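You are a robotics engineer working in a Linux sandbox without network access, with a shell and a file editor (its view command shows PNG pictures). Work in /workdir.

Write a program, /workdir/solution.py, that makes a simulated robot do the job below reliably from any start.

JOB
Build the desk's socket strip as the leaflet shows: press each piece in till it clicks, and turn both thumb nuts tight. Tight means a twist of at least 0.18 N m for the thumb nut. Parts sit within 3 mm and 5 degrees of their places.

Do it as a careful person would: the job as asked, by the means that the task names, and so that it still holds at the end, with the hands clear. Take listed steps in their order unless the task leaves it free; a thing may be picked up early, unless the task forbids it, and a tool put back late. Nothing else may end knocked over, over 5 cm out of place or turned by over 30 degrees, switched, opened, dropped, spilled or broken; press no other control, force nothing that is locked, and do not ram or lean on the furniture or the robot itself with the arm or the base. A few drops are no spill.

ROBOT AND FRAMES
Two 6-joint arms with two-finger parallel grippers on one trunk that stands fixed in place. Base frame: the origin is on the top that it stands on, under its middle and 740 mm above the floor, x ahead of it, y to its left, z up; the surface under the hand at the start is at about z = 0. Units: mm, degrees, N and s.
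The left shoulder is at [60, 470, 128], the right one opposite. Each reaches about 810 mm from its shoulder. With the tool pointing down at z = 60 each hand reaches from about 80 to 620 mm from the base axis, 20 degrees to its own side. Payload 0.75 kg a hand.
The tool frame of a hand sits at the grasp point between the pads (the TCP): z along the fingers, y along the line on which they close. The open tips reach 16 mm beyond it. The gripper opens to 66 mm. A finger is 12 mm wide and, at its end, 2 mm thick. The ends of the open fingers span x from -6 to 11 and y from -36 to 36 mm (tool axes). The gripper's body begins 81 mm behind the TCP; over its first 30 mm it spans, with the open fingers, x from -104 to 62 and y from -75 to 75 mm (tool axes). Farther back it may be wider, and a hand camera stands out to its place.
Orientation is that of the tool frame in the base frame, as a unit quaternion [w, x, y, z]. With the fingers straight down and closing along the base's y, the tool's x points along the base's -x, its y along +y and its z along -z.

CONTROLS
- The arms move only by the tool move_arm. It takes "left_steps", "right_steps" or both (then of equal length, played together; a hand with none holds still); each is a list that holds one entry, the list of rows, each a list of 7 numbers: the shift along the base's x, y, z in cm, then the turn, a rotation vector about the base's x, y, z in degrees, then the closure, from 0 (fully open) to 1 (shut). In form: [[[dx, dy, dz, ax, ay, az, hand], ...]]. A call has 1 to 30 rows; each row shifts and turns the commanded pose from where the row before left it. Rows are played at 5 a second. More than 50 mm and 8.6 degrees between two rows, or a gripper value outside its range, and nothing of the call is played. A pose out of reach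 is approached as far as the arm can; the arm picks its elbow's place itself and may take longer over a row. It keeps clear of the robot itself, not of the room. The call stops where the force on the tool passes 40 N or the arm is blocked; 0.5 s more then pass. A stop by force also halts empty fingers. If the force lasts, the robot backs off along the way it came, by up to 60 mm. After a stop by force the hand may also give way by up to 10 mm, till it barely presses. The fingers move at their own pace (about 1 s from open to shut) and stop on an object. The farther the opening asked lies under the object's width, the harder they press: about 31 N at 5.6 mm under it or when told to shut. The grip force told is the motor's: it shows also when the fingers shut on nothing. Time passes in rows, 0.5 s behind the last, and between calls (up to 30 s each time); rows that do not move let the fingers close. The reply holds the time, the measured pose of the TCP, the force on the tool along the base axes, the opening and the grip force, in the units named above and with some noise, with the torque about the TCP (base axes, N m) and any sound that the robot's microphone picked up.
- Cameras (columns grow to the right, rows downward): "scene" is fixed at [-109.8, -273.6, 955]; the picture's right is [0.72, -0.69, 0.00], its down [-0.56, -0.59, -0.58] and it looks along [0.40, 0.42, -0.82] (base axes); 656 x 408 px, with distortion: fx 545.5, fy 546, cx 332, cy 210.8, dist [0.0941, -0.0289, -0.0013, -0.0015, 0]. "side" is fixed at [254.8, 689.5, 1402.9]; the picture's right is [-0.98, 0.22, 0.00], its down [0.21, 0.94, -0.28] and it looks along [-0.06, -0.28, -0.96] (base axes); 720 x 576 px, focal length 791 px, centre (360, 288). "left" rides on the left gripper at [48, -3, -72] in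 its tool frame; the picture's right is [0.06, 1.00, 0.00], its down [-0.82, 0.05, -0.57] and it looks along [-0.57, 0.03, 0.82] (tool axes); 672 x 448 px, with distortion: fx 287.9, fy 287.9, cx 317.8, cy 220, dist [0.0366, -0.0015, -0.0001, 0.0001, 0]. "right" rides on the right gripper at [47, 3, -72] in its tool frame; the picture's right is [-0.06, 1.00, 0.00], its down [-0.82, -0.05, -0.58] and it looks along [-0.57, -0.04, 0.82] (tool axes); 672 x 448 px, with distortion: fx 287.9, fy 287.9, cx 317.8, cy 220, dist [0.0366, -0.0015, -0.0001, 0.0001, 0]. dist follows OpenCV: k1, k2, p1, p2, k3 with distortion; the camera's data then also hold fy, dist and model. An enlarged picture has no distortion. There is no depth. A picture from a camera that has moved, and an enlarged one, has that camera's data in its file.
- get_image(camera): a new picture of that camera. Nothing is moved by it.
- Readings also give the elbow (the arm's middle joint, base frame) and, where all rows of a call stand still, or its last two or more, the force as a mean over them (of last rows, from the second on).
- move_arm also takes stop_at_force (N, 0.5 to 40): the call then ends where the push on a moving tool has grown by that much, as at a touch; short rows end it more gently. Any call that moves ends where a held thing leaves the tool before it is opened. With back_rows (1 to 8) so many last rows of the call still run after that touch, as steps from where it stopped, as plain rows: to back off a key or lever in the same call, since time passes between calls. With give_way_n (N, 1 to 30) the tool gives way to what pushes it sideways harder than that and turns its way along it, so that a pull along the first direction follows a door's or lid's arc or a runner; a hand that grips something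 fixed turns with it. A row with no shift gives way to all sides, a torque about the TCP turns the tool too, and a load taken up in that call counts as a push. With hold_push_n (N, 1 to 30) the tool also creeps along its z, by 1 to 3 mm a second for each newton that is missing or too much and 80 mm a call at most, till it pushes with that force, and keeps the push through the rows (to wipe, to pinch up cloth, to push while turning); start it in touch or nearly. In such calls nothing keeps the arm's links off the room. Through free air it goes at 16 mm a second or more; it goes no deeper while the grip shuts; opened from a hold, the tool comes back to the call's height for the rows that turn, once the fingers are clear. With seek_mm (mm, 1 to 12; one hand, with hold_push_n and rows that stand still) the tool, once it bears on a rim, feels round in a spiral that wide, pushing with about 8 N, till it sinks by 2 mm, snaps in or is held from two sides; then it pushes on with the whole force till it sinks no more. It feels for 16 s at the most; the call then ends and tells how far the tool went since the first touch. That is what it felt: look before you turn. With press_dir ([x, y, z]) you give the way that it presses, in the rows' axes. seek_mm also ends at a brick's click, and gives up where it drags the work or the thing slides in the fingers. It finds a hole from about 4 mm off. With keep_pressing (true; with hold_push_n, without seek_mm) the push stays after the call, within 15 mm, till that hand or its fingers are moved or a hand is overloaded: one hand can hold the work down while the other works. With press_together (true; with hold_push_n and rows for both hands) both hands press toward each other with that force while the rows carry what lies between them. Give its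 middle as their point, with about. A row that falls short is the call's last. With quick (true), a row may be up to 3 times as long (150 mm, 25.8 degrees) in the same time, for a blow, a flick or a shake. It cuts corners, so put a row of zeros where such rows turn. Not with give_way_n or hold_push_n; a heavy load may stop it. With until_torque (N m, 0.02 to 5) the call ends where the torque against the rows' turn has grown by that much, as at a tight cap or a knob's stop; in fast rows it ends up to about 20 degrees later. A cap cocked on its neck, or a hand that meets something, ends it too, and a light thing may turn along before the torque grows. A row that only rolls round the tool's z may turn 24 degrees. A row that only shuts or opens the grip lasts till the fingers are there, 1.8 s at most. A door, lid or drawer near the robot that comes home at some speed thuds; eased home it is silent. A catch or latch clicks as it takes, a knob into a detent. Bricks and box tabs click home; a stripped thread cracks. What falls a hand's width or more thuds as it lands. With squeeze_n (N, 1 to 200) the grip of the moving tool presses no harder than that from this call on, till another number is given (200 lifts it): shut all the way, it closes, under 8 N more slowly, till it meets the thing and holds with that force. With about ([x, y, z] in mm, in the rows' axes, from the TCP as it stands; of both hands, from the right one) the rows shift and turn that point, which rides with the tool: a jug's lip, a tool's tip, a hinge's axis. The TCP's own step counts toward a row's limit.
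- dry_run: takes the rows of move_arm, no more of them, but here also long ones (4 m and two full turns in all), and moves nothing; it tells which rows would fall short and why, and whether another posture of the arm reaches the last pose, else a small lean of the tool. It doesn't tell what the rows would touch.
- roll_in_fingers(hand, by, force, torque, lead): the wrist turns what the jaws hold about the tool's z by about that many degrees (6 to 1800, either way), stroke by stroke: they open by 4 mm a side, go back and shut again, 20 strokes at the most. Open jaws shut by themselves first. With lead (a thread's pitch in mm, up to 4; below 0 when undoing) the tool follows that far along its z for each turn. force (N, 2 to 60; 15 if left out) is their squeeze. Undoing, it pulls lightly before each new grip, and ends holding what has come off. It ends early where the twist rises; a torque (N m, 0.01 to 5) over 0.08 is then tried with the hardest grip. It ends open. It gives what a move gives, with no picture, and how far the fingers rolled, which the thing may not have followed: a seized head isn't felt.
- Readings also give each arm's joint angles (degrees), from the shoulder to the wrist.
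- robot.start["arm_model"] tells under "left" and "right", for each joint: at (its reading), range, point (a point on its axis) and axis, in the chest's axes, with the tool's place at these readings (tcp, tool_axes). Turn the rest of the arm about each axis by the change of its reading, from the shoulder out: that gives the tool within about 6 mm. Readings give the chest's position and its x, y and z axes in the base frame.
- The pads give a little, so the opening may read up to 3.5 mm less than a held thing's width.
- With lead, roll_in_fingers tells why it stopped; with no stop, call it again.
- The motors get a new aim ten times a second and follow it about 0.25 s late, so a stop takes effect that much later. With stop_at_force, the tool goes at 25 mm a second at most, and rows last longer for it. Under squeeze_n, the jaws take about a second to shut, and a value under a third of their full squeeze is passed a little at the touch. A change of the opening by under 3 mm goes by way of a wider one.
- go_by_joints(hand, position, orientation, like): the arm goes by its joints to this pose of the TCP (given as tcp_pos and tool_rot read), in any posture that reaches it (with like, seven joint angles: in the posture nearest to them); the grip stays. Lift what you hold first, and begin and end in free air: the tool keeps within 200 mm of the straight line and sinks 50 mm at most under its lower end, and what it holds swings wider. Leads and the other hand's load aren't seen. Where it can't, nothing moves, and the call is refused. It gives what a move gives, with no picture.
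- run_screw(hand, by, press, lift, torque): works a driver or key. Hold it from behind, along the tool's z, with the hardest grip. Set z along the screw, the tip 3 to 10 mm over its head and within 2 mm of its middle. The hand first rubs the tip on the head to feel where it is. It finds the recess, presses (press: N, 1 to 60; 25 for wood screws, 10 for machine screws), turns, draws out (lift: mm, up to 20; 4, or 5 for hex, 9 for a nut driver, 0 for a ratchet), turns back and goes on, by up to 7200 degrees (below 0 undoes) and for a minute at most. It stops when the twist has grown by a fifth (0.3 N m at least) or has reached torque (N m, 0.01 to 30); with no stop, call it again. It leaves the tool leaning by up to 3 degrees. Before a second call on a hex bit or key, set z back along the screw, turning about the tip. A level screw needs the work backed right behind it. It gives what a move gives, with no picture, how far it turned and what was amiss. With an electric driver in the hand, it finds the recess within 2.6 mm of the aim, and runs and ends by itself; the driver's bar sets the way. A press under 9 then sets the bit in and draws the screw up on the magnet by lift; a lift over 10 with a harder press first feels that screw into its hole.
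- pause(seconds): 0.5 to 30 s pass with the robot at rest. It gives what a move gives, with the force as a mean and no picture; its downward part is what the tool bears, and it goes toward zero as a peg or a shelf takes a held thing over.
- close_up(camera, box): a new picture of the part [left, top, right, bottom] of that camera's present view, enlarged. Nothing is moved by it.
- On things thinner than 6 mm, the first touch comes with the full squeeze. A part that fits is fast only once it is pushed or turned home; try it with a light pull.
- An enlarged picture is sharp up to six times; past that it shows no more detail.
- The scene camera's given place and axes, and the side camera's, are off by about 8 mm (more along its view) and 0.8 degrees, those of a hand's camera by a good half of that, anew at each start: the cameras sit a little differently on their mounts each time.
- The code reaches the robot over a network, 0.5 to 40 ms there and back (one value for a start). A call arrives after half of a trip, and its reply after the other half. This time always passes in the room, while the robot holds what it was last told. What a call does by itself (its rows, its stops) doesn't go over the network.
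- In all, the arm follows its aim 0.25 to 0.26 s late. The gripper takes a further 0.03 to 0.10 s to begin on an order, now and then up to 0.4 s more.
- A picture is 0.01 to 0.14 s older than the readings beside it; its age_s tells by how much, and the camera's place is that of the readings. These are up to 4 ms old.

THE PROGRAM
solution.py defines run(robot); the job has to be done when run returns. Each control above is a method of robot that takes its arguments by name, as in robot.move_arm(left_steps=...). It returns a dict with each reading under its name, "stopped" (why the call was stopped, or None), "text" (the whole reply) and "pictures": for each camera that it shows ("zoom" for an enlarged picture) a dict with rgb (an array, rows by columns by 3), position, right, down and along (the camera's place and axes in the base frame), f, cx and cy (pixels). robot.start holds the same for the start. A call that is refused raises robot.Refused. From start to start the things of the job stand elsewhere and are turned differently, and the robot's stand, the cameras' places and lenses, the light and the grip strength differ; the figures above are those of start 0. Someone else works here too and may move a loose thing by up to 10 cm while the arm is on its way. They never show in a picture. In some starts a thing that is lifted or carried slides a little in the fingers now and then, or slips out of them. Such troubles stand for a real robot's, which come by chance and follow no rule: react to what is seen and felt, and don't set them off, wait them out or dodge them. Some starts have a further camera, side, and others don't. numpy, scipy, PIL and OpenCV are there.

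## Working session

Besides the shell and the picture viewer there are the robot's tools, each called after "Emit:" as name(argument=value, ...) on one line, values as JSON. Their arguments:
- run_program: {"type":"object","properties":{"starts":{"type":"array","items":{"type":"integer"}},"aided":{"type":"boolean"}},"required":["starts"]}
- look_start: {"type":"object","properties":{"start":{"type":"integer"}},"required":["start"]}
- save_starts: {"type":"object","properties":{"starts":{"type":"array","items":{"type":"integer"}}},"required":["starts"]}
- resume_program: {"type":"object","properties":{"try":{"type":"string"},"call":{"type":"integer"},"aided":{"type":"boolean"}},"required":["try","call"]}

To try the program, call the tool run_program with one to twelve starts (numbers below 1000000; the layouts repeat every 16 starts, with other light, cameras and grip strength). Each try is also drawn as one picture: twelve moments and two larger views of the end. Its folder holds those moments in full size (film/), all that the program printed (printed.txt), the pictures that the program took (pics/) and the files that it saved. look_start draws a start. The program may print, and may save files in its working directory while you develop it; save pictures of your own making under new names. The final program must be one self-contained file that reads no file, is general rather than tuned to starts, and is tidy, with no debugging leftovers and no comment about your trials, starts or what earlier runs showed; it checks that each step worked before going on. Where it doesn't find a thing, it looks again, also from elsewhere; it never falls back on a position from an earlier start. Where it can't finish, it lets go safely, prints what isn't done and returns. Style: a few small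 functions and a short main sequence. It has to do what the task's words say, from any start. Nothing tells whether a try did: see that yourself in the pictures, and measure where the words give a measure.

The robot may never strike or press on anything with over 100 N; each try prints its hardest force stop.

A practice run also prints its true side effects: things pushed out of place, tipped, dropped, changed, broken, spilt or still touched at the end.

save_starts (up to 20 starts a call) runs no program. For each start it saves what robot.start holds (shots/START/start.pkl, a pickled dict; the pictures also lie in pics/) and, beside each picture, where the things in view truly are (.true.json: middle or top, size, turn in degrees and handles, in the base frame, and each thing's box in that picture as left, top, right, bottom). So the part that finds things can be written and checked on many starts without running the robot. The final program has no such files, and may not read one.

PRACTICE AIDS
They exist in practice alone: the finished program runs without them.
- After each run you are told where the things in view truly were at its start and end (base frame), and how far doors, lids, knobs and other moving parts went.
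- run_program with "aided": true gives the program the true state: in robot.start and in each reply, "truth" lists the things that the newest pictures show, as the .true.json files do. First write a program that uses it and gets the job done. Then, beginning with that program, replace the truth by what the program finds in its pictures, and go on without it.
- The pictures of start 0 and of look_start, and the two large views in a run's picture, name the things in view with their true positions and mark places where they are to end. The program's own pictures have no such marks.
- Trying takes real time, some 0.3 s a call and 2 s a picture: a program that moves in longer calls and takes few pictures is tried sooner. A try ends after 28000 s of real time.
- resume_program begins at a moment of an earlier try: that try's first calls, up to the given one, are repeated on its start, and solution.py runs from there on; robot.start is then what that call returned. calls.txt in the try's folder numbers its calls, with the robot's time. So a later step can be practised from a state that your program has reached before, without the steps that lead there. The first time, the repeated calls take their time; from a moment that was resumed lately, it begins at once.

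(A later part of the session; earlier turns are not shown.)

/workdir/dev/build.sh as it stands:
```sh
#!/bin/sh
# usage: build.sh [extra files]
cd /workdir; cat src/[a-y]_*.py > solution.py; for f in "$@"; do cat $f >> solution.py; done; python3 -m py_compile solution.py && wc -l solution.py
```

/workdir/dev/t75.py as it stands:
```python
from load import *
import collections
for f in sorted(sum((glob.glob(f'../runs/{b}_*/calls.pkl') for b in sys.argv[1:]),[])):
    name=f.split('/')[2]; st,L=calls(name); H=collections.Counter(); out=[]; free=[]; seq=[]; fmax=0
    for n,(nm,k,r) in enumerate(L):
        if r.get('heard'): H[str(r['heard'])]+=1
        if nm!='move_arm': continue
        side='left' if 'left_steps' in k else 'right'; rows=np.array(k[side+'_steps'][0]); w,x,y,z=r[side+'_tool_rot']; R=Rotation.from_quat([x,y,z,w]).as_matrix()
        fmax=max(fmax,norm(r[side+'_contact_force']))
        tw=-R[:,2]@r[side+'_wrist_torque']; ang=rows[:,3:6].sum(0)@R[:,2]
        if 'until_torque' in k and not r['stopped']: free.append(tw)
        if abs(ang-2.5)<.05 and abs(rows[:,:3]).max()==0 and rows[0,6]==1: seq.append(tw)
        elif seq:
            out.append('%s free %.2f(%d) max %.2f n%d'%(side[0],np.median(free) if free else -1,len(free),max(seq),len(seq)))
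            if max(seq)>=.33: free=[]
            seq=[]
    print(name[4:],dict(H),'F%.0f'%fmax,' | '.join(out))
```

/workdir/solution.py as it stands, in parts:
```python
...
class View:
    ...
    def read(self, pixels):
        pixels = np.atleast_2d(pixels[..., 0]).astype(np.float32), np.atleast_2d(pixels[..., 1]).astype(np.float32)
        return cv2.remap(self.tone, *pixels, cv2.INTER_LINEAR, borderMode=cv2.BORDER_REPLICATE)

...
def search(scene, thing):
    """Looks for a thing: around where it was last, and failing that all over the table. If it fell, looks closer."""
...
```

Emit:
run_program(starts=[112,113,114,115,116,119,122,124,134,138,140,150])

```text
start 112: the program ran to its end; ended at 1184 s after 786 calls; force stops 0; side effects: none; picture: runs/040_start112/film.png
truly, at the start (base frame, mm): socket trough middle [287.0, 245.0, 26.0], turned -91.0 degrees; face frame middle [378.0, 228.0, 8.0], turned -92.0 degrees; black switch module middle [179.0, 573.0, 19.0], turned 138.0 degrees; grey fuse module middle [408.0, 482.0, 17.0], turned -84.0 degrees; white socket module middle [498.0, 579.0, 17.0], turned -47.0 degrees; red socket module middle [230.0, 498.0, 17.0], turned 77.0 degrees; green charging module middle [61.0, 325.0, 17.0], turned -61.0 degrees; blue network module middle [343.0, 587.0, 17.0], turned -17.0 degrees; thumb nut middle [533.0, -42.0, 8.0], turned -21.0 degrees; yellow network insert middle [200.0, 18.0, 15.0], turned -21.0 degrees; thumb nut middle [448.0, 22.0, 8.0], turned -4.0 degrees; yellow network insert middle [221.0, 88.0, 15.0], turned -22.0 degrees; white charger middle [440.0, -150.0, 12.0], turned 120.0 degrees; black charger middle [250.0, -134.0, 12.0], turned -126.0 degrees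; orange fuse carrier middle [383.0, 13.0, 15.0], turned 100.0 degrees; red spray head middle [251.0, -240.0, 37.0], turned -90.0 degrees
truly, at the end (base frame, mm): socket trough middle [281.0, 248.0, 26.0], turned -90.0 degrees; face frame middle [280.0, 249.0, 32.0], turned -90.0 degrees; black switch module middle [281.0, 370.0, 28.0], turned 90.0 degrees; grey fuse module middle [281.0, 321.0, 25.0], turned 180.0 degrees; white socket module middle [281.0, 272.0, 25.0], turned -90.0 degrees; red socket module middle [281.0, 223.0, 25.0], turned -90.0 degrees; green charging module middle [281.0, 174.0, 25.0], turned -89.0 degrees; blue network module middle [281.0, 125.0, 25.0], turned -90.0 degrees; thumb nut middle [280.0, 80.0, 48.0], turned -17.0 degrees; yellow network insert middle [281.0, 136.0, 41.0], turned -90.0 degrees; thumb nut middle [281.0, 416.0, 48.0], turned -94.0 degrees; yellow network insert middle [281.0, 114.0, 41.0], turned 90.0 degrees; white charger middle [281.0, 272.0, 52.0], turned -90.0 degrees; black charger middle [281.0, 223.0, 57.0], turned 90.0 degrees; orange fuse carrier middle [281.0, 321.0, 41.0], turned -7.0 degrees; red label bottle middle [330.0, -328.0, 67.0], turned -90.0 degrees
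The socket strip is built.

start 113: the program ran to its end; ended at 1150 s after 769 calls; force stops 0; side effects: none; picture: runs/040_start113/film.png
truly, at the start (base frame, mm): socket trough middle [310.0, 85.0, 26.0], turned -92.0 degrees; face frame middle [438.0, 175.0, 8.0], turned -87.0 degrees; black switch module middle [74.0, 229.0, 19.0], turned -60.0 degrees; grey fuse module middle [584.0, 387.0, 17.0], turned 56.0 degrees; white socket module middle [236.0, 387.0, 17.0], turned 133.0 degrees; red socket module middle [428.0, 453.0, 17.0], turned -35.0 degrees; green charging module middle [167.0, 136.0, 17.0], turned 143.0 degrees; blue network module middle [313.0, 379.0, 17.0], turned -81.0 degrees; thumb nut middle [506.0, -232.0, 8.0], turned 94.0 degrees; yellow network insert middle [184.0, -123.0, 15.0], turned 7.0 degrees; thumb nut middle [455.0, -76.0, 8.0], turned 158.0 degrees; yellow network insert middle [103.0, -191.0, 15.0], turned -100.0 degrees; white charger middle [442.0, -249.0, 12.0], turned -161.0 degrees; black charger middle [220.0, -5.0, 12.0], turned 174.0 degrees; orange fuse carrier middle [92.0, 84.0, 15.0], turned -119.0 degrees; red spray head middle [251.0, -340.0, 37.0], turned -90.0 degrees
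truly, at the end (base frame, mm): socket trough middle [305.0, 77.0, 26.0], turned -94.0 degrees; face frame middle [304.0, 77.0, 32.0], turned -94.0 degrees; black switch module middle [313.0, 199.0, 27.0], turned -94.0 degrees; grey fuse module middle [310.0, 150.0, 25.0], turned 86.0 degrees; white socket module middle [306.0, 101.0, 25.0], turned 86.0 degrees; red socket module middle [303.0, 52.0, 25.0], turned -94.0 degrees; green charging module middle [299.0, 3.0, 25.0], turned 85.0 degrees; blue network module middle [295.0, -45.0, 26.0], turned 86.0 degrees; thumb nut middle [292.0, -91.0, 48.0], turned 45.0 degrees; yellow network insert middle [294.0, -56.0, 42.0], turned 86.0 degrees; thumb nut middle [317.0, 244.0, 48.0], turned 52.0 degrees; yellow network insert middle [295.0, -34.0, 42.0], turned -93.0 degrees; white charger middle [306.0, 103.0, 53.0], turned 86.0 degrees; black charger middle [303.0, 52.0, 57.0], turned 86.0 degrees; orange fuse carrier middle [310.0, 150.0, 41.0], turned -129.0 degrees; red label bottle middle [330.0, -428.0, 67.0], turned -90.0 degrees
The socket strip is built.

start 114: the program ran to its end; ended at 1155 s after 772 calls; force stops 0; side effects: none; picture: runs/040_start114/film.png
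truly, at the start (base frame, mm): socket trough middle [306.0, 240.0, 26.0], turned -83.0 degrees; face frame middle [407.0, 264.0, 8.0], turned -91.0 degrees; black switch module middle [489.0, 390.0, 19.0], turned 95.0 degrees; grey fuse module middle [180.0, 241.0, 17.0], turned 163.0 degrees; white socket module middle [241.0, 546.0, 17.0], turned -12.0 degrees; red socket module middle [190.0, 383.0, 17.0], turned -76.0 degrees; green charging module middle [482.0, 298.0, 17.0], turned -14.0 degrees; blue network module middle [479.0, 560.0, 17.0], turned 153.0 degrees; thumb nut middle [485.0, 146.0, 8.0], turned 55.0 degrees; yellow network insert middle [156.0, 17.0, 15.0], turned 57.0 degrees; thumb nut middle [500.0, -118.0, 8.0], turned -29.0 degrees; yellow network insert middle [90.0, -12.0, 15.0], turned -105.0 degrees; white charger middle [160.0, 106.0, 12.0], turned -155.0 degrees; black charger middle [531.0, 10.0, 12.0], turned -10.0 degrees; orange fuse carrier middle [228.0, 8.0, 15.0], turned 69.0 degrees; spray caddy middle [299.0, -500.0, 21.0], turned -90.0 degrees
truly, at the end (base frame, mm): socket trough middle [301.0, 242.0, 26.0], turned -83.0 degrees; face frame middle [301.0, 243.0, 32.0], turned -83.0 degrees; black switch module middle [286.0, 364.0, 27.0], turned 97.0 degrees; grey fuse module middle [292.0, 315.0, 25.0], turned 97.0 degrees; white socket module middle [298.0, 267.0, 25.0], turned -83.0 degrees; red socket module middle [304.0, 218.0, 25.0], turned -83.0 degrees; green charging module middle [310.0, 169.0, 26.0], turned -83.0 degrees; blue network module middle [317.0, 121.0, 25.0], turned 97.0 degrees; thumb nut middle [322.0, 75.0, 48.0], turned 34.0 degrees; yellow network insert middle [315.0, 132.0, 41.0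], turned 96.0 degrees; thumb nut middle [280.0, 409.0, 48.0], turned -157.0 degrees; yellow network insert middle [318.0, 110.0, 42.0], turned 96.0 degrees; white charger middle [298.0, 267.0, 52.0], turned -83.0 degrees; black charger middle [304.0, 218.0, 58.0], turned 97.0 degrees; orange fuse carrier middle [292.0, 315.0, 41.0], turned -166.0 degrees; spray caddy middle [299.0, -500.0, 21.0], turned -90.0 degrees
Trouble: the thumb nut is not where it was.
The socket strip is built.

start 115: the program ran to its end; ended at 1219 s after 815 calls; force stops 0; side effects: none; picture: runs/040_start115/film.png
truly, at the start (base frame, mm): socket trough middle [222.0, 153.0, 26.0], turned -96.0 degrees; face frame middle [334.0, 169.0, 8.0], turned -87.0 degrees; black switch module middle [426.0, 373.0, 19.0], turned 171.0 degrees; grey fuse module middle [186.0, 393.0, 17.0], turned -93.0 degrees; white socket module middle [535.0, 451.0, 17.0], turned -144.0 degrees; red socket module middle [395.0, 449.0, 17.0], turned 77.0 degrees; green charging module middle [81.0, 303.0, 17.0], turned -79.0 degrees; blue network module middle [293.0, 451.0, 17.0], turned -130.0 degrees; thumb nut middle [106.0, 49.0, 8.0], turned 141.0 degrees; yellow network insert middle [93.0, -65.0, 15.0], turned 22.0 degrees; thumb nut middle [342.0, -164.0, 8.0], turned 84.0 degrees; yellow network insert middle [291.0, -220.0, 15.0], turned 144.0 degrees; white charger middle [132.0, -187.0, 12.0], turned -18.0 degrees; black charger middle [437.0, -159.0, 12.0], turned 49.0 degrees; orange fuse carrier middle [428.0, 189.0, 15.0], turned 16.0 degrees; blue label bottle middle [370.0, -378.0, 67.0], turned -90.0 degrees
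truly, at the end (base frame, mm): socket trough middle [216.0, 149.0, 26.0], turned -97.0 degrees; face frame middle [216.0, 149.0, 32.0], turned -97.0 degrees; black switch module middle [231.0, 271.0, 28.0], turned -97.0 degrees; grey fuse module middle [225.0, 222.0, 25.0], turned 173.0 degrees; white socket module middle [219.0, 174.0, 25.0], turned 83.0 degrees; red socket module middle [213.0, 125.0, 25.0], turned -97.0 degrees; green charging module middle [208.0, 76.0, 25.0], turned -97.0 degrees; blue network module middle [202.0, 27.0, 26.0], turned 83.0 degrees; thumb nut middle [196.0, -18.0, 48.0], turned 7.0 degrees; yellow network insert middle [204.0, 38.0, 42.0], turned 83.0 degrees; thumb nut middle [236.0, 316.0, 48.0], turned -3.0 degrees; yellow network insert middle [201.0, 16.0, 42.0], turned 83.0 degrees; white charger middle [219.0, 174.0, 52.0], turned -97.0 degrees; black charger middle [213.0, 124.0, 58.0], turned 83.0 degrees; orange fuse carrier middle [225.0, 222.0, 41.0], turned -100.0 degrees; red label bottle middle [280.0, -378.0, 67.0], turned -90.0 degrees
The socket strip is built.

start 116: the program ran to its end; ended at 1445 s after 947 calls; force stops 0; side effects: none; picture: runs/040_start116/film.png
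truly, at the start (base frame, mm): socket trough middle [230.0, 170.0, 26.0], turned -90.0 degrees; face frame middle [355.0, 170.0, 8.0], turned -90.0 degrees; black switch module middle [276.0, 452.0, 19.0], turned -57.0 degrees; grey fuse module middle [440.0, 427.0, 17.0], turned 73.0 degrees; white socket module middle [418.0, 507.0, 17.0], turned 155.0 degrees; red socket module middle [434.0, 179.0, 17.0], turned 45.0 degrees; green charging module middle [153.0, 345.0, 17.0], turned -112.0 degrees; blue network module middle [355.0, 428.0, 17.0], turned -121.0 degrees; thumb nut middle [294.0, 60.0, 8.0], turned 11.0 degrees; yellow network insert middle [233.0, -46.0, 15.0], turned -35.0 degrees; thumb nut middle [362.0, -146.0, 8.0], turned 41.0 degrees; yellow network insert middle [147.0, 155.0, 15.0], turned -121.0 degrees; white charger middle [437.0, 3.0, 12.0], turned -34.0 degrees; black charger middle [93.0, -50.0, 12.0], turned -12.0 degrees; orange fuse carrier middle [476.0, -164.0, 15.0], turned 43.0 degrees; blue label bottle middle [370.0, -378.0, 67.0], turned -90.0 degrees
truly, at the end (base frame, mm): socket trough middle [223.0, 174.0, 26.0], turned -89.0 degrees; face frame middle [223.0, 175.0, 32.0], turned -89.0 degrees; black switch module middle [221.0, 296.0, 27.0], turned -89.0 degrees; grey fuse module middle [222.0, 248.0, 25.0], turned -89.0 degrees; white socket module middle [223.0, 199.0, 25.0], turned 91.0 degrees; red socket module middle [223.0, 150.0, 25.0], turned 91.0 degrees; green charging module middle [224.0, 101.0, 26.0], turned -89.0 degrees; blue network module middle [225.0, 52.0, 25.0], turned 91.0 degrees; thumb nut middle [220.0, 342.0, 48.0], turned -84.0 degrees; yellow network insert middle [225.0, 63.0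, 41.0], turned -89.0 degrees; thumb nut middle [226.0, 6.0, 48.0], turned 16.0 degrees; yellow network insert middle [225.0, 41.0, 41.0], turned -89.0 degrees; white charger middle [223.0, 198.0, 52.0], turned -89.0 degrees; black charger middle [223.0, 149.0, 58.0], turned 91.0 degrees; orange fuse carrier middle [222.0, 248.0, 41.0], turned 114.0 degrees; red label bottle middle [280.0, -378.0, 67.0], turned -90.0 degrees
Trouble: the thumb nut did not go in.
The socket strip is built.

start 119: the program ran to its end; ended at 1257 s after 814 calls; force stops 0; side effects: none; picture: runs/040_start119/film.png
truly, at the start (base frame, mm): socket trough middle [316.0, 233.0, 26.0], turned -88.0 degrees; face frame middle [454.0, 231.0, 8.0], turned -83.0 degrees; black switch module middle [511.0, 557.0, 19.0], turned -27.0 degrees; grey fuse module middle [212.0, 528.0, 17.0], turned -134.0 degrees; white socket module middle [421.0, 483.0, 17.0], turned -146.0 degrees; red socket module middle [524.0, 472.0, 17.0], turned -155.0 degrees; green charging module middle [212.0, 217.0, 17.0], turned 169.0 degrees; blue network module middle [340.0, 554.0, 17.0], turned -95.0 degrees; thumb nut middle [92.0, 119.0, 8.0], turned 102.0 degrees; yellow network insert middle [331.0, -141.0, 15.0], turned -52.0 degrees; thumb nut middle [202.0, 146.0, 8.0], turned 167.0 degrees; yellow network insert middle [459.0, 19.0, 15.0], turned -91.0 degrees; white charger middle [112.0, -85.0, 12.0], turned -140.0 degrees; black charger middle [505.0, -124.0, 12.0], turned -162.0 degrees; orange fuse carrier middle [206.0, -34.0, 15.0], turned 114.0 degrees; blue label bottle middle [420.0, -328.0, 67.0], turned -90.0 degrees
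truly, at the end (base frame, mm): socket trough middle [299.0, 234.0, 26.0], turned -90.0 degrees; face frame middle [299.0, 234.0, 32.0], turned -90.0 degrees; black switch module middle [298.0, 356.0, 27.0], turned -89.0 degrees; grey fuse module middle [298.0, 307.0, 25.0], turned 90.0 degrees; white socket module middle [299.0, 258.0, 25.0], turned 90.0 degrees; red socket module middle [299.0, 209.0, 25.0], turned 91.0 degrees; green charging module middle [300.0, 160.0, 25.0], turned 91.0 degrees; blue network module middle [300.0, 111.0, 25.0], turned -90.0 degrees; thumb nut middle [298.0, 402.0, 48.0], turned 44.0 degrees; yellow network insert middle [300.0, 100.0, 41.0], turned 90.0 degrees; thumb nut middle [300.0, 66.0, 48.0], turned 138.0 degrees; yellow network insert middle [300.0, 122.0, 41.0], turned 90.0 degrees; white charger middle [299.0, 258.0, 52.0], turned -90.0 degrees; black charger middle [299.0, 210.0, 58.0], turned -89.0 degrees; orange fuse carrier middle [298.0, 307.0, 41.0], turned -127.0 degrees; red label bottle middle [330.0, -328.0, 67.0], turned -90.0 degrees
Trouble: the blue network module is not where it was.
The socket strip is built.

start 122: the program ran to its end; ended at 1389 s after 908 calls; force stops 0; side effects: none; picture: runs/040_start122/film.png
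truly, at the start (base frame, mm): socket trough middle [177.0, 72.0, 26.0], turned 118.0 degrees; face frame middle [410.0, 127.0, 8.0], turned -111.0 degrees; black switch module middle [252.0, 311.0, 19.0], turned -43.0 degrees; grey fuse module middle [527.0, 373.0, 17.0], turned 105.0 degrees; white socket module middle [623.0, 430.0, 17.0], turned -124.0 degrees; red socket module middle [450.0, 361.0, 17.0], turned -86.0 degrees; green charging module middle [382.0, 391.0, 17.0], turned -13.0 degrees; blue network module middle [137.0, 330.0, 17.0], turned -123.0 degrees; thumb nut middle [140.0, -153.0, 8.0], turned 153.0 degrees; yellow network insert middle [507.0, -128.0, 15.0], turned -73.0 degrees; thumb nut middle [405.0, -217.0, 8.0], turned -166.0 degrees; yellow network insert middle [349.0, -180.0, 15.0], turned 167.0 degrees; white charger middle [323.0, -270.0, 12.0], turned 32.0 degrees; black charger middle [564.0, -248.0, 12.0], turned 111.0 degrees; orange fuse carrier middle [493.0, -85.0, 15.0], turned -96.0 degrees; red spray head middle [251.0, -340.0, 37.0], turned -90.0 degrees
truly, at the end (base frame, mm): socket trough middle [176.0, 73.0, 26.0], turned 118.0 degrees; face frame middle [176.0, 74.0, 32.0], turned 118.0 degrees; black switch module middle [234.0, -35.0, 28.0], turned -62.0 degrees; grey fuse module middle [211.0, 8.0, 25.0], turned -62.0 degrees; white socket module middle [188.0, 51.0, 25.0], turned 118.0 degrees; red socket module middle [164.0, 95.0, 25.0], turned -62.0 degrees; green charging module middle [141.0, 138.0, 25.0], turned -62.0 degrees; blue network module middle [118.0, 181.0, 25.0], turned -62.0 degrees; thumb nut middle [256.0, -75.0, 48.0], turned 53.0 degrees; yellow network insert middle [123.0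, 171.0, 41.0], turned -61.0 degrees; thumb nut middle [96.0, 221.0, 48.0], turned -42.0 degrees; yellow network insert middle [113.0, 191.0, 41.0], turned 119.0 degrees; white charger middle [188.0, 50.0, 53.0], turned -62.0 degrees; black charger middle [165.0, 94.0, 57.0], turned -62.0 degrees; orange fuse carrier middle [211.0, 8.0, 42.0], turned -26.0 degrees; red label bottle middle [330.0, -428.0, 67.0], turned -90.0 degrees
Trouble: the grey fuse module is not where it was.
Trouble: the fingers did not get down around the orange fuse carrier.
Trouble: the fingers did not get down around the orange fuse carrier.
Trouble: the fingers did not get down around the orange fuse carrier.
The socket strip is built.

start 124: the program ran to its end; ended at 1339 s after 860 calls; force stops 0; side effects: none; picture: runs/040_start124/film.png
truly, at the start (base frame, mm): socket trough middle [292.0, 266.0, 26.0], turned -85.0 degrees; face frame middle [172.0, 132.0, 8.0], turned 90.0 degrees; black switch module middle [404.0, 473.0, 19.0], turned -80.0 degrees; grey fuse module middle [485.0, 166.0, 17.0], turned -18.0 degrees; white socket module middle [389.0, 147.0, 17.0], turned 73.0 degrees; red socket module middle [82.0, 291.0, 17.0], turned -8.0 degrees; green charging module middle [416.0, 364.0, 17.0], turned -131.0 degrees; blue network module middle [430.0, 274.0, 17.0], turned -37.0 degrees; thumb nut middle [318.0, -36.0, 8.0], turned -133.0 degrees; yellow network insert middle [310.0, -99.0, 15.0], turned 27.0 degrees; thumb nut middle [285.0, -262.0, 8.0], turned 43.0 degrees; yellow network insert middle [186.0, -299.0, 15.0], turned -28.0 degrees; white charger middle [476.0, 14.0, 12.0], turned 151.0 degrees; black charger middle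 [440.0, -61.0, 12.0], turned 102.0 degrees; orange fuse carrier middle [271.0, 34.0, 15.0], turned -162.0 degrees; blue label bottle middle [420.0, -428.0, 67.0], turned -90.0 degrees
truly, at the end (base frame, mm): socket trough middle [291.0, 266.0, 26.0], turned -85.0 degrees; face frame middle [291.0, 266.0, 32.0], turned 95.0 degrees; black switch module middle [281.0, 388.0, 27.0], turned -85.0 degrees; grey fuse module middle [285.0, 339.0, 25.0], turned -175.0 degrees; white socket module middle [289.0, 290.0, 25.0], turned 95.0 degrees; red socket module middle [293.0, 241.0, 25.0], turned -85.0 degrees; green charging module middle [298.0, 193.0, 25.0], turned 95.0 degrees; blue network module middle [302.0, 144.0, 25.0], turned -85.0 degrees; thumb nut middle [306.0, 98.0, 48.0], turned -82.0 degrees; yellow network insert middle [301.0, 155.0, 41.0], turned 94.0 degrees; thumb nut middle [277.0, 433.0, 48.0], turned -125.0 degrees; yellow network insert middle [303.0, 133.0, 41.0], turned -86.0 degrees; white charger middle [289.0, 290.0, 52.0], turned -85.0 degrees; black charger middle [293.0, 241.0, 57.0], turned -85.0 degrees; orange fuse carrier middle [285.0, 339.0, 41.0], turned -68.0 degrees; red label bottle middle [330.0, -428.0, 67.0], turned -90.0 degrees
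Trouble: the thumb nut is not where it was.
Trouble: the white charger did not go in.
The socket strip is built.

start 134: the program ran to its end; ended at 1332 s after 844 calls; force stops 0; side effects: none; picture: runs/040_start134/film.png
truly, at the start (base frame, mm): socket trough middle [305.0, 130.0, 26.0], turned -92.0 degrees; face frame middle [426.0, 106.0, 8.0], turned 84.0 degrees; black switch module middle [293.0, 388.0, 19.0], turned -113.0 degrees; grey fuse module middle [539.0, 416.0, 17.0], turned -159.0 degrees; white socket module middle [407.0, 388.0, 17.0], turned 110.0 degrees; red socket module middle [213.0, 98.0, 17.0], turned 53.0 degrees; green charging module middle [140.0, 301.0, 17.0], turned -103.0 degrees; blue network module middle [163.0, 180.0, 17.0], turned 116.0 degrees; thumb nut middle [360.0, -196.0, 8.0], turned -132.0 degrees; yellow network insert middle [476.0, -222.0, 15.0], turned 22.0 degrees; thumb nut middle [431.0, -198.0, 8.0], turned -169.0 degrees; yellow network insert middle [485.0, -293.0, 15.0], turned 100.0 degrees; white charger middle [58.0, -84.0, 12.0], turned -177.0 degrees; black charger middle [248.0, -195.0, 12.0], turned 157.0 degrees; orange fuse carrier middle [189.0, -124.0, 15.0], turned 175.0 degrees; red spray head middle [251.0, -340.0, 37.0], turned -90.0 degrees
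truly, at the end (base frame, mm): socket trough middle [296.0, 121.0, 26.0], turned -92.0 degrees; face frame middle [297.0, 122.0, 32.0], turned 88.0 degrees; black switch module middle [301.0, 243.0, 27.0], turned -92.0 degrees; grey fuse module middle [299.0, 194.0, 25.0], turned -2.0 degrees; white socket module middle [297.0, 146.0, 26.0], turned 88.0 degrees; red socket module middle [295.0, 97.0, 25.0], turned -92.0 degrees; green charging module middle [294.0, 48.0, 25.0], turned 88.0 degrees; blue network module middle [292.0, -1.0, 26.0], turned 88.0 degrees; thumb nut middle [290.0, -47.0, 48.0], turned -98.0 degrees; yellow network insert middle [292.0, 9.0, 42.0], turned 88.0 degrees; thumb nut middle [303.0, 289.0, 48.0], turned -118.0 degrees; yellow network insert middle [291.0, -12.0, 42.0], turned -92.0 degrees; white charger middle [297.0, 146.0, 53.0], turned 88.0 degrees; black charger middle [295.0, 96.0, 57.0], turned 88.0 degrees; orange fuse carrier middle [299.0, 194.0, 41.0], turned 113.0 degrees; red label bottle middle [330.0, -428.0, 67.0], turned -90.0 degrees
Trouble: the red socket module is not where it was.
Trouble: the left arm was stopped: stopped in row 5 (left hand): the held thing left the tool; the commanded pose is now the measured one.
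The socket strip is built.

start 138: the program ran to its end; ended at 1390 s after 909 calls; force stops 0; side effects: none; picture: runs/040_start138/film.png
truly, at the start (base frame, mm): socket trough middle [177.0, 72.0, 26.0], turned 118.0 degrees; face frame middle [410.0, 127.0, 8.0], turned -111.0 degrees; black switch module middle [252.0, 311.0, 19.0], turned -43.0 degrees; grey fuse module middle [527.0, 373.0, 17.0], turned 105.0 degrees; white socket module middle [623.0, 429.0, 17.0], turned -124.0 degrees; red socket module middle [450.0, 361.0, 17.0], turned -86.0 degrees; green charging module middle [383.0, 390.0, 17.0], turned -13.0 degrees; blue network module middle [137.0, 330.0, 17.0], turned -123.0 degrees; thumb nut middle [140.0, -153.0, 8.0], turned 153.0 degrees; yellow network insert middle [507.0, -129.0, 15.0], turned -73.0 degrees; thumb nut middle [405.0, -217.0, 8.0], turned -166.0 degrees; yellow network insert middle [349.0, -180.0, 15.0], turned 167.0 degrees; white charger middle [323.0, -270.0, 12.0], turned 32.0 degrees; black charger middle [564.0, -248.0, 12.0], turned 111.0 degrees; orange fuse carrier middle [493.0, -85.0, 15.0], turned -96.0 degrees; red spray head middle [251.0, -340.0, 37.0], turned -90.0 degrees
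truly, at the end (base frame, mm): socket trough middle [178.0, 73.0, 26.0], turned 118.0 degrees; face frame middle [178.0, 74.0, 32.0], turned 118.0 degrees; black switch module middle [235.0, -35.0, 27.0], turned -62.0 degrees; grey fuse module middle [212.0, 8.0, 25.0], turned 118.0 degrees; white socket module middle [189.0, 51.0, 25.0], turned 118.0 degrees; red socket module middle [166.0, 95.0, 25.0], turned -62.0 degrees; green charging module middle [143.0, 138.0, 25.0], turned -62.0 degrees; blue network module middle [120.0, 181.0, 25.0], turned -62.0 degrees; thumb nut middle [257.0, -75.0, 48.0], turned -165.0 degrees; yellow network insert middle [125.0, 171.0, 41.0], turned -62.0 degrees; thumb nut middle [99.0, 221.0, 48.0], turned -45.0 degrees; yellow network insert middle [115.0, 191.0, 41.0], turned 117.0 degrees; white charger middle [189.0, 51.0, 53.0], turned -62.0 degrees; black charger middle [166.0, 94.0, 57.0], turned -62.0 degrees; orange fuse carrier middle [212.0, 8.0, 41.0], turned -50.0 degrees; red label bottle middle [330.0, -428.0, 67.0], turned -90.0 degrees
The socket strip is built.

start 140: the simulator could not run this start; take another

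start 150: the simulator could not run this start; take another
```

```bash
cd /workdir; (cd dev; python3 t75.py 040 | cut -c1-170); dev/build.sh; python3 - <<'E'
import ast,re,collections
s=open('/workdir/solution.py').read(); t=ast.parse(s)
words=collections.Counter(re.findall(r'\w+',s))
print('unused defs',[n.name for n in ast.walk(t) if isinstance(n,(ast.FunctionDef,ast.ClassDef)) and words[n.name]<2])
stores={n.attr for n in ast.walk(t) if isinstance(n,ast.Attribute) and isinstance(n.ctx,ast.Store)}; loads={n.attr for n in ast.walk(t) if isinstance(n,ast.Attribute) and isinstance(n.ctx,ast.Load)}
print('unused attrs',stores-loads)
for f in ast.walk(t):
    if isinstance(f,ast.FunctionDef):
        st={n.id for n in ast.walk(f) if isinstance(n,ast.Name) and isinstance(n.ctx,ast.Store)}|{a.arg for a in f.args.args}; ld={n.id for n in ast.walk(f) if isinstance(n,ast.Name) and isinstance(n.ctx,ast.Load)}
        if st-ld-{'_','self'}: print(f.name,st-ld-{'_','self'})
        if f.end_lineno-f.lineno>28: print('long',f.name,f.end_lineno-f.lineno)
print('unused consts',[n.id for a in t.body if isinstance(a,ast.Assign) for n in ast.walk(a.targets[0]) if isinstance(n,ast.Name) and words[n.id]<2])
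L=s.split('\n'); print('>120:',sum(len(l)>120 for l in L),'>130:',[(i+1,len(l)) for i,l in enumerate(L) if len(l)>130])
print([l.strip()[:80] for l in L if re.search(r'\b(open|log|pickle|truth|print|imwrite|trial|debug|sleep)\b',l)])
E
awk 'length>120{print FILENAME": "FNR": "$0}' src/*.py | sed 's/src.//; s/   */ /'
```

```text
start112 {'snap': 11} F27 l free 0.05(8) max 0.39 n11 | l free 0.03(8) max 0.35 n5
start113 {'snap': 11} F15 r free 0.05(8) max 0.37 n12 | l free 0.05(8) max 0.34 n7
start114 {'snap': 11} F17 l free 0.04(8) max 0.35 n9 | l free 0.02(8) max 0.34 n4
start115 {'snap': 12, 'pop': 1} F20 l free 0.04(8) max 0.35 n6 | l free 0.03(8) max 0.37 n14
start116 {'snap': 11} F27 r free 0.03(8) max 0.29 n16 | r free 0.03(8) max 0.33 n16 | r free 0.03(8) max 0.51 n2 | l free 0.03(8) max 0.30 n16 | l free 0.03(8) max 0.39 n
start119 {'snap': 11} F22 l free 0.03(8) max 0.34 n10 | l free 0.06(8) max 0.33 n2
start122 {'snap': 11} F17 r free 0.04(8) max 0.35 n6 | l free 0.04(8) max 0.35 n3
start124 {'snap': 12, 'pop': 1} F29 l free 0.02(8) max 0.10 n16 | l free 0.02(8) max 0.34 n9 | l free 0.03(8) max 0.33 n2
start134 {'snap': 11} F19 r free 0.05(8) max 0.33 n6 | l free 0.05(8) max 0.38 n2
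start138 {'snap': 11} F26 r free 0.05(8) max 0.34 n6 | l free 0.02(8) max 0.35 n3
1741 solution.py
unused defs ['run']
unused attrs set()
long sweep 37
long fetch 29
long __init__ 30
unused consts []
>120: 21 >130: [(346, 137), (370, 131), (969, 134), (1206, 131)]
['logs = np.log(cv2.GaussianBlur(picture["rgb"].astype(np.float32), (0, 0), 0.7) +', '"""Works out from the open fingers in the picture where the camera really sits."', 'return bool(trials) and self.confirm(thing, *max(trials, key=lambda trial: trial', 'print(f"Trouble: {trouble}.")', 'print("The socket strip is built." if finished else f"Not fitted: {left}.")']
b_parts.py: 54: shape.paint(np.r_[level(ring(26, side * 165), z), between([-146, side * 26, z], [146, side * 26, z], 12)], "white")
b_parts.py: 110: return shape.solid(np.array([[x, y, z] for y in (-900, 700) for x, z in ((450, 0), (640, 290), (900, 290), (900, 0))]))
b_parts.py: 174: short = [self.lying(turn("x", 62), 0, -20), shift(z=22) @ self.lying(turn("x", 96)), self.lying(self.rests[2])]
b_parts.py: 175: self.releases = np.array([np.r_[self.twins, inv(self.lying(rest)) @ at @ self.twins] for rest, at in zip(self.rests, short)])
b_parts.py: 179: middles = [shift(y=y) for y in (-RAIL, RAIL)] if self.long else [shift(z=shape.corners[:, 2].max() - height / 2)]
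b_parts.py: 199: parts = [Part(name + " module", shape, name.split()[0], [pocket(number, 11)], 16, [45], (8, 2), 35, 4 if "fuse" in name else 2)
c_vis.py: 202: fits += [Fit(view, shape, best.guess, doubt, best.pose @ shift(x), cell) for x in (-shape.repeats, shape.repeats)]
d_arm.py: 198: off_mount = norm(outward, axis=-1) > np.clip(145 + 50 * abs((unit(outward) * tools[..., :2, 1]).sum(-1)), 156, 180)
e_scene.py: 80: return column[(np.minimum(self.spare_room(thing, column), column[:, 2]) > min(thing.shape.radius / 2, 18)).argmax()]
e_scene.py: 166: fit = max(filter(convincing, fits), key=lambda fit: (fit.merit + 0.4 * (fit is fits[0])) * fit.size, default=None)
e_scene.py: 179: if other is not thing and other.pose is not None and other.shape.distance(apply(inv(other.pose), thing.pose[:3, 3])) < 70:
e_scene.py: 208: for x, y in sorted([thing.pose[:2, 3], *tried[:3], *along], key=lambda xy: norm(xy - thing.pose[:2, 3]))[:7]:
e_scene.py: 210: view = min(views, key=lambda view: norm(view.project(spot) - view.centre) + 200 * view.pixel(spot[None])[0])
e_scene.py: 252: if self.confirm(thing, at, doubt, views) > (-1 if min(fit.score, fit.colour) > 0.8 and doubt is FLAT else 0):
e_scene.py: 263: fit = locate(view, thing.shape, pose(place=last[:3, 3]) @ thing.any_way(), ASTRAY if thing.long else 2 * LOOSE, 8)
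g_look.py: 13: eyes = [(over[0] + dx, over[1] + dy, z) for z in (420, 380, 340) for dx in (0, 40, -40) for dy in (0, 60, -60)]
g_look.py: 38: if not any(part.missing or part.pose is None for part in (dark, pale)) and np.median(dark.lights) > np.median(pale.lights):
h_grasp.py: 70: poses = np.array([[shift(x, y) @ turn("z", angle) @ part.lying(rest) for x, y, _ in spots for angle in range(0, 360, 30)]
i_work.py: 29: part.ranks += part.tries * (norm((part.grasps - grasp)[:, :3, :3], axis=(1, 2)) < 0.6)  # so a next try goes another way
i_work.py: 81: fits = [locate(view, hole_shape(size), [hole], axes @ spread(6, 2, 0.1, 0.1, 0.1, 0.1) @ axes.T) for size in (7.8, 10.8)]
i_work.py: 210: grasps = np.concatenate([top @ part.twins @ turn("y", 180 + lean) @ shift(-PAD[0], 0, -16) for lean in (0, -15, 15)])
```

```bash
cd /workdir && cat dev/build.sh && awk 'length>120 {print FILENAME": "FNR": "$0}' src/*.py; wc -l src/*.py solution.py
```

```text
#!/bin/sh
# usage: build.sh [extra files]
cd /workdir; cat src/[a-y]_*.py > solution.py; for f in "$@"; do cat $f >> solution.py; done; python3 -m py_compile solution.py && wc -l solution.py
src/b_parts.py: 54:             shape.paint(np.r_[level(ring(26, side * 165), z), between([-146, side * 26, z], [146, side * 26, z], 12)], "white")
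src/b_parts.py: 110:     return shape.solid(np.array([[x, y, z] for y in (-900, 700) for x, z in ((450, 0), (640, 290), (900, 290), (900, 0))]))
src/b_parts.py: 174:             short = [self.lying(turn("x", 62), 0, -20), shift(z=22) @ self.lying(turn("x", 96)), self.lying(self.rests[2])]
src/b_parts.py: 175:             self.releases = np.array([np.r_[self.twins, inv(self.lying(rest)) @ at @ self.twins] for rest, at in zip(self.rests, short)])
src/b_parts.py: 179:         middles = [shift(y=y) for y in (-RAIL, RAIL)] if self.long else [shift(z=shape.corners[:, 2].max() - height / 2)]
src/b_parts.py: 199:     parts = [Part(name + " module", shape, name.split()[0], [pocket(number, 11)], 16, [45], (8, 2), 35, 4 if "fuse" in name else 2)
src/c_vis.py: 202:         fits += [Fit(view, shape, best.guess, doubt, best.pose @ shift(x), cell) for x in (-shape.repeats, shape.repeats)]
src/d_arm.py: 198:         off_mount = norm(outward, axis=-1) > np.clip(145 + 50 * abs((unit(outward) * tools[..., :2, 1]).sum(-1)), 156, 180)
src/e_scene.py: 80:         return column[(np.minimum(self.spare_room(thing, column), column[:, 2]) > min(thing.shape.radius / 2, 18)).argmax()]
src/e_scene.py: 166:         fit = max(filter(convincing, fits), key=lambda fit: (fit.merit + 0.4 * (fit is fits[0])) * fit.size, default=None)
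src/e_scene.py: 179:             if other is not thing and other.pose is not None and other.shape.distance(apply(inv(other.pose), thing.pose[:3, 3])) < 70:
src/e_scene.py: 208:             for x, y in sorted([thing.pose[:2, 3], *tried[:3], *along], key=lambda xy: norm(xy - thing.pose[:2, 3]))[:7]:
src/e_scene.py: 210:                 view = min(views, key=lambda view: norm(view.project(spot) - view.centre) + 200 * view.pixel(spot[None])[0])
src/e_scene.py: 252:             if self.confirm(thing, at, doubt, views) > (-1 if min(fit.score, fit.colour) > 0.8 and doubt is FLAT else 0):
src/e_scene.py: 263:             fit = locate(view, thing.shape, pose(place=last[:3, 3]) @ thing.any_way(), ASTRAY if thing.long else 2 * LOOSE, 8)
src/g_look.py: 13:             eyes = [(over[0] + dx, over[1] + dy, z) for z in (420, 380, 340) for dx in (0, 40, -40) for dy in (0, 60, -60)]
src/g_look.py: 38:         if not any(part.missing or part.pose is None for part in (dark, pale)) and np.median(dark.lights) > np.median(pale.lights):
src/h_grasp.py: 70:     poses = np.array([[shift(x, y) @ turn("z", angle) @ part.lying(rest) for x, y, _ in spots for angle in range(0, 360, 30)]
src/i_work.py: 29:     part.ranks += part.tries * (norm((part.grasps - grasp)[:, :3, :3], axis=(1, 2)) < 0.6)  # so a next try goes another way
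src/i_work.py: 81:     fits = [locate(view, hole_shape(size), [hole], axes @ spread(6, 2, 0.1, 0.1, 0.1, 0.1) @ axes.T) for size in (7.8, 10.8)]
src/i_work.py: 210:     grasps = np.concatenate([top @ part.twins @ turn("y", 180 + lean) @ shift(-PAD[0], 0, -16) for lean in (0, -15, 15)])
   171 src/a_geo.py
   215 src/b_parts.py
   203 src/c_vis.py
   201 src/d_arm.py
   271 src/e_scene.py
   107 src/f_plan.py
    97 src/g_look.py
   114 src/h_grasp.py
   362 src/i_work.py
  1741 solution.py
  3482 total
```

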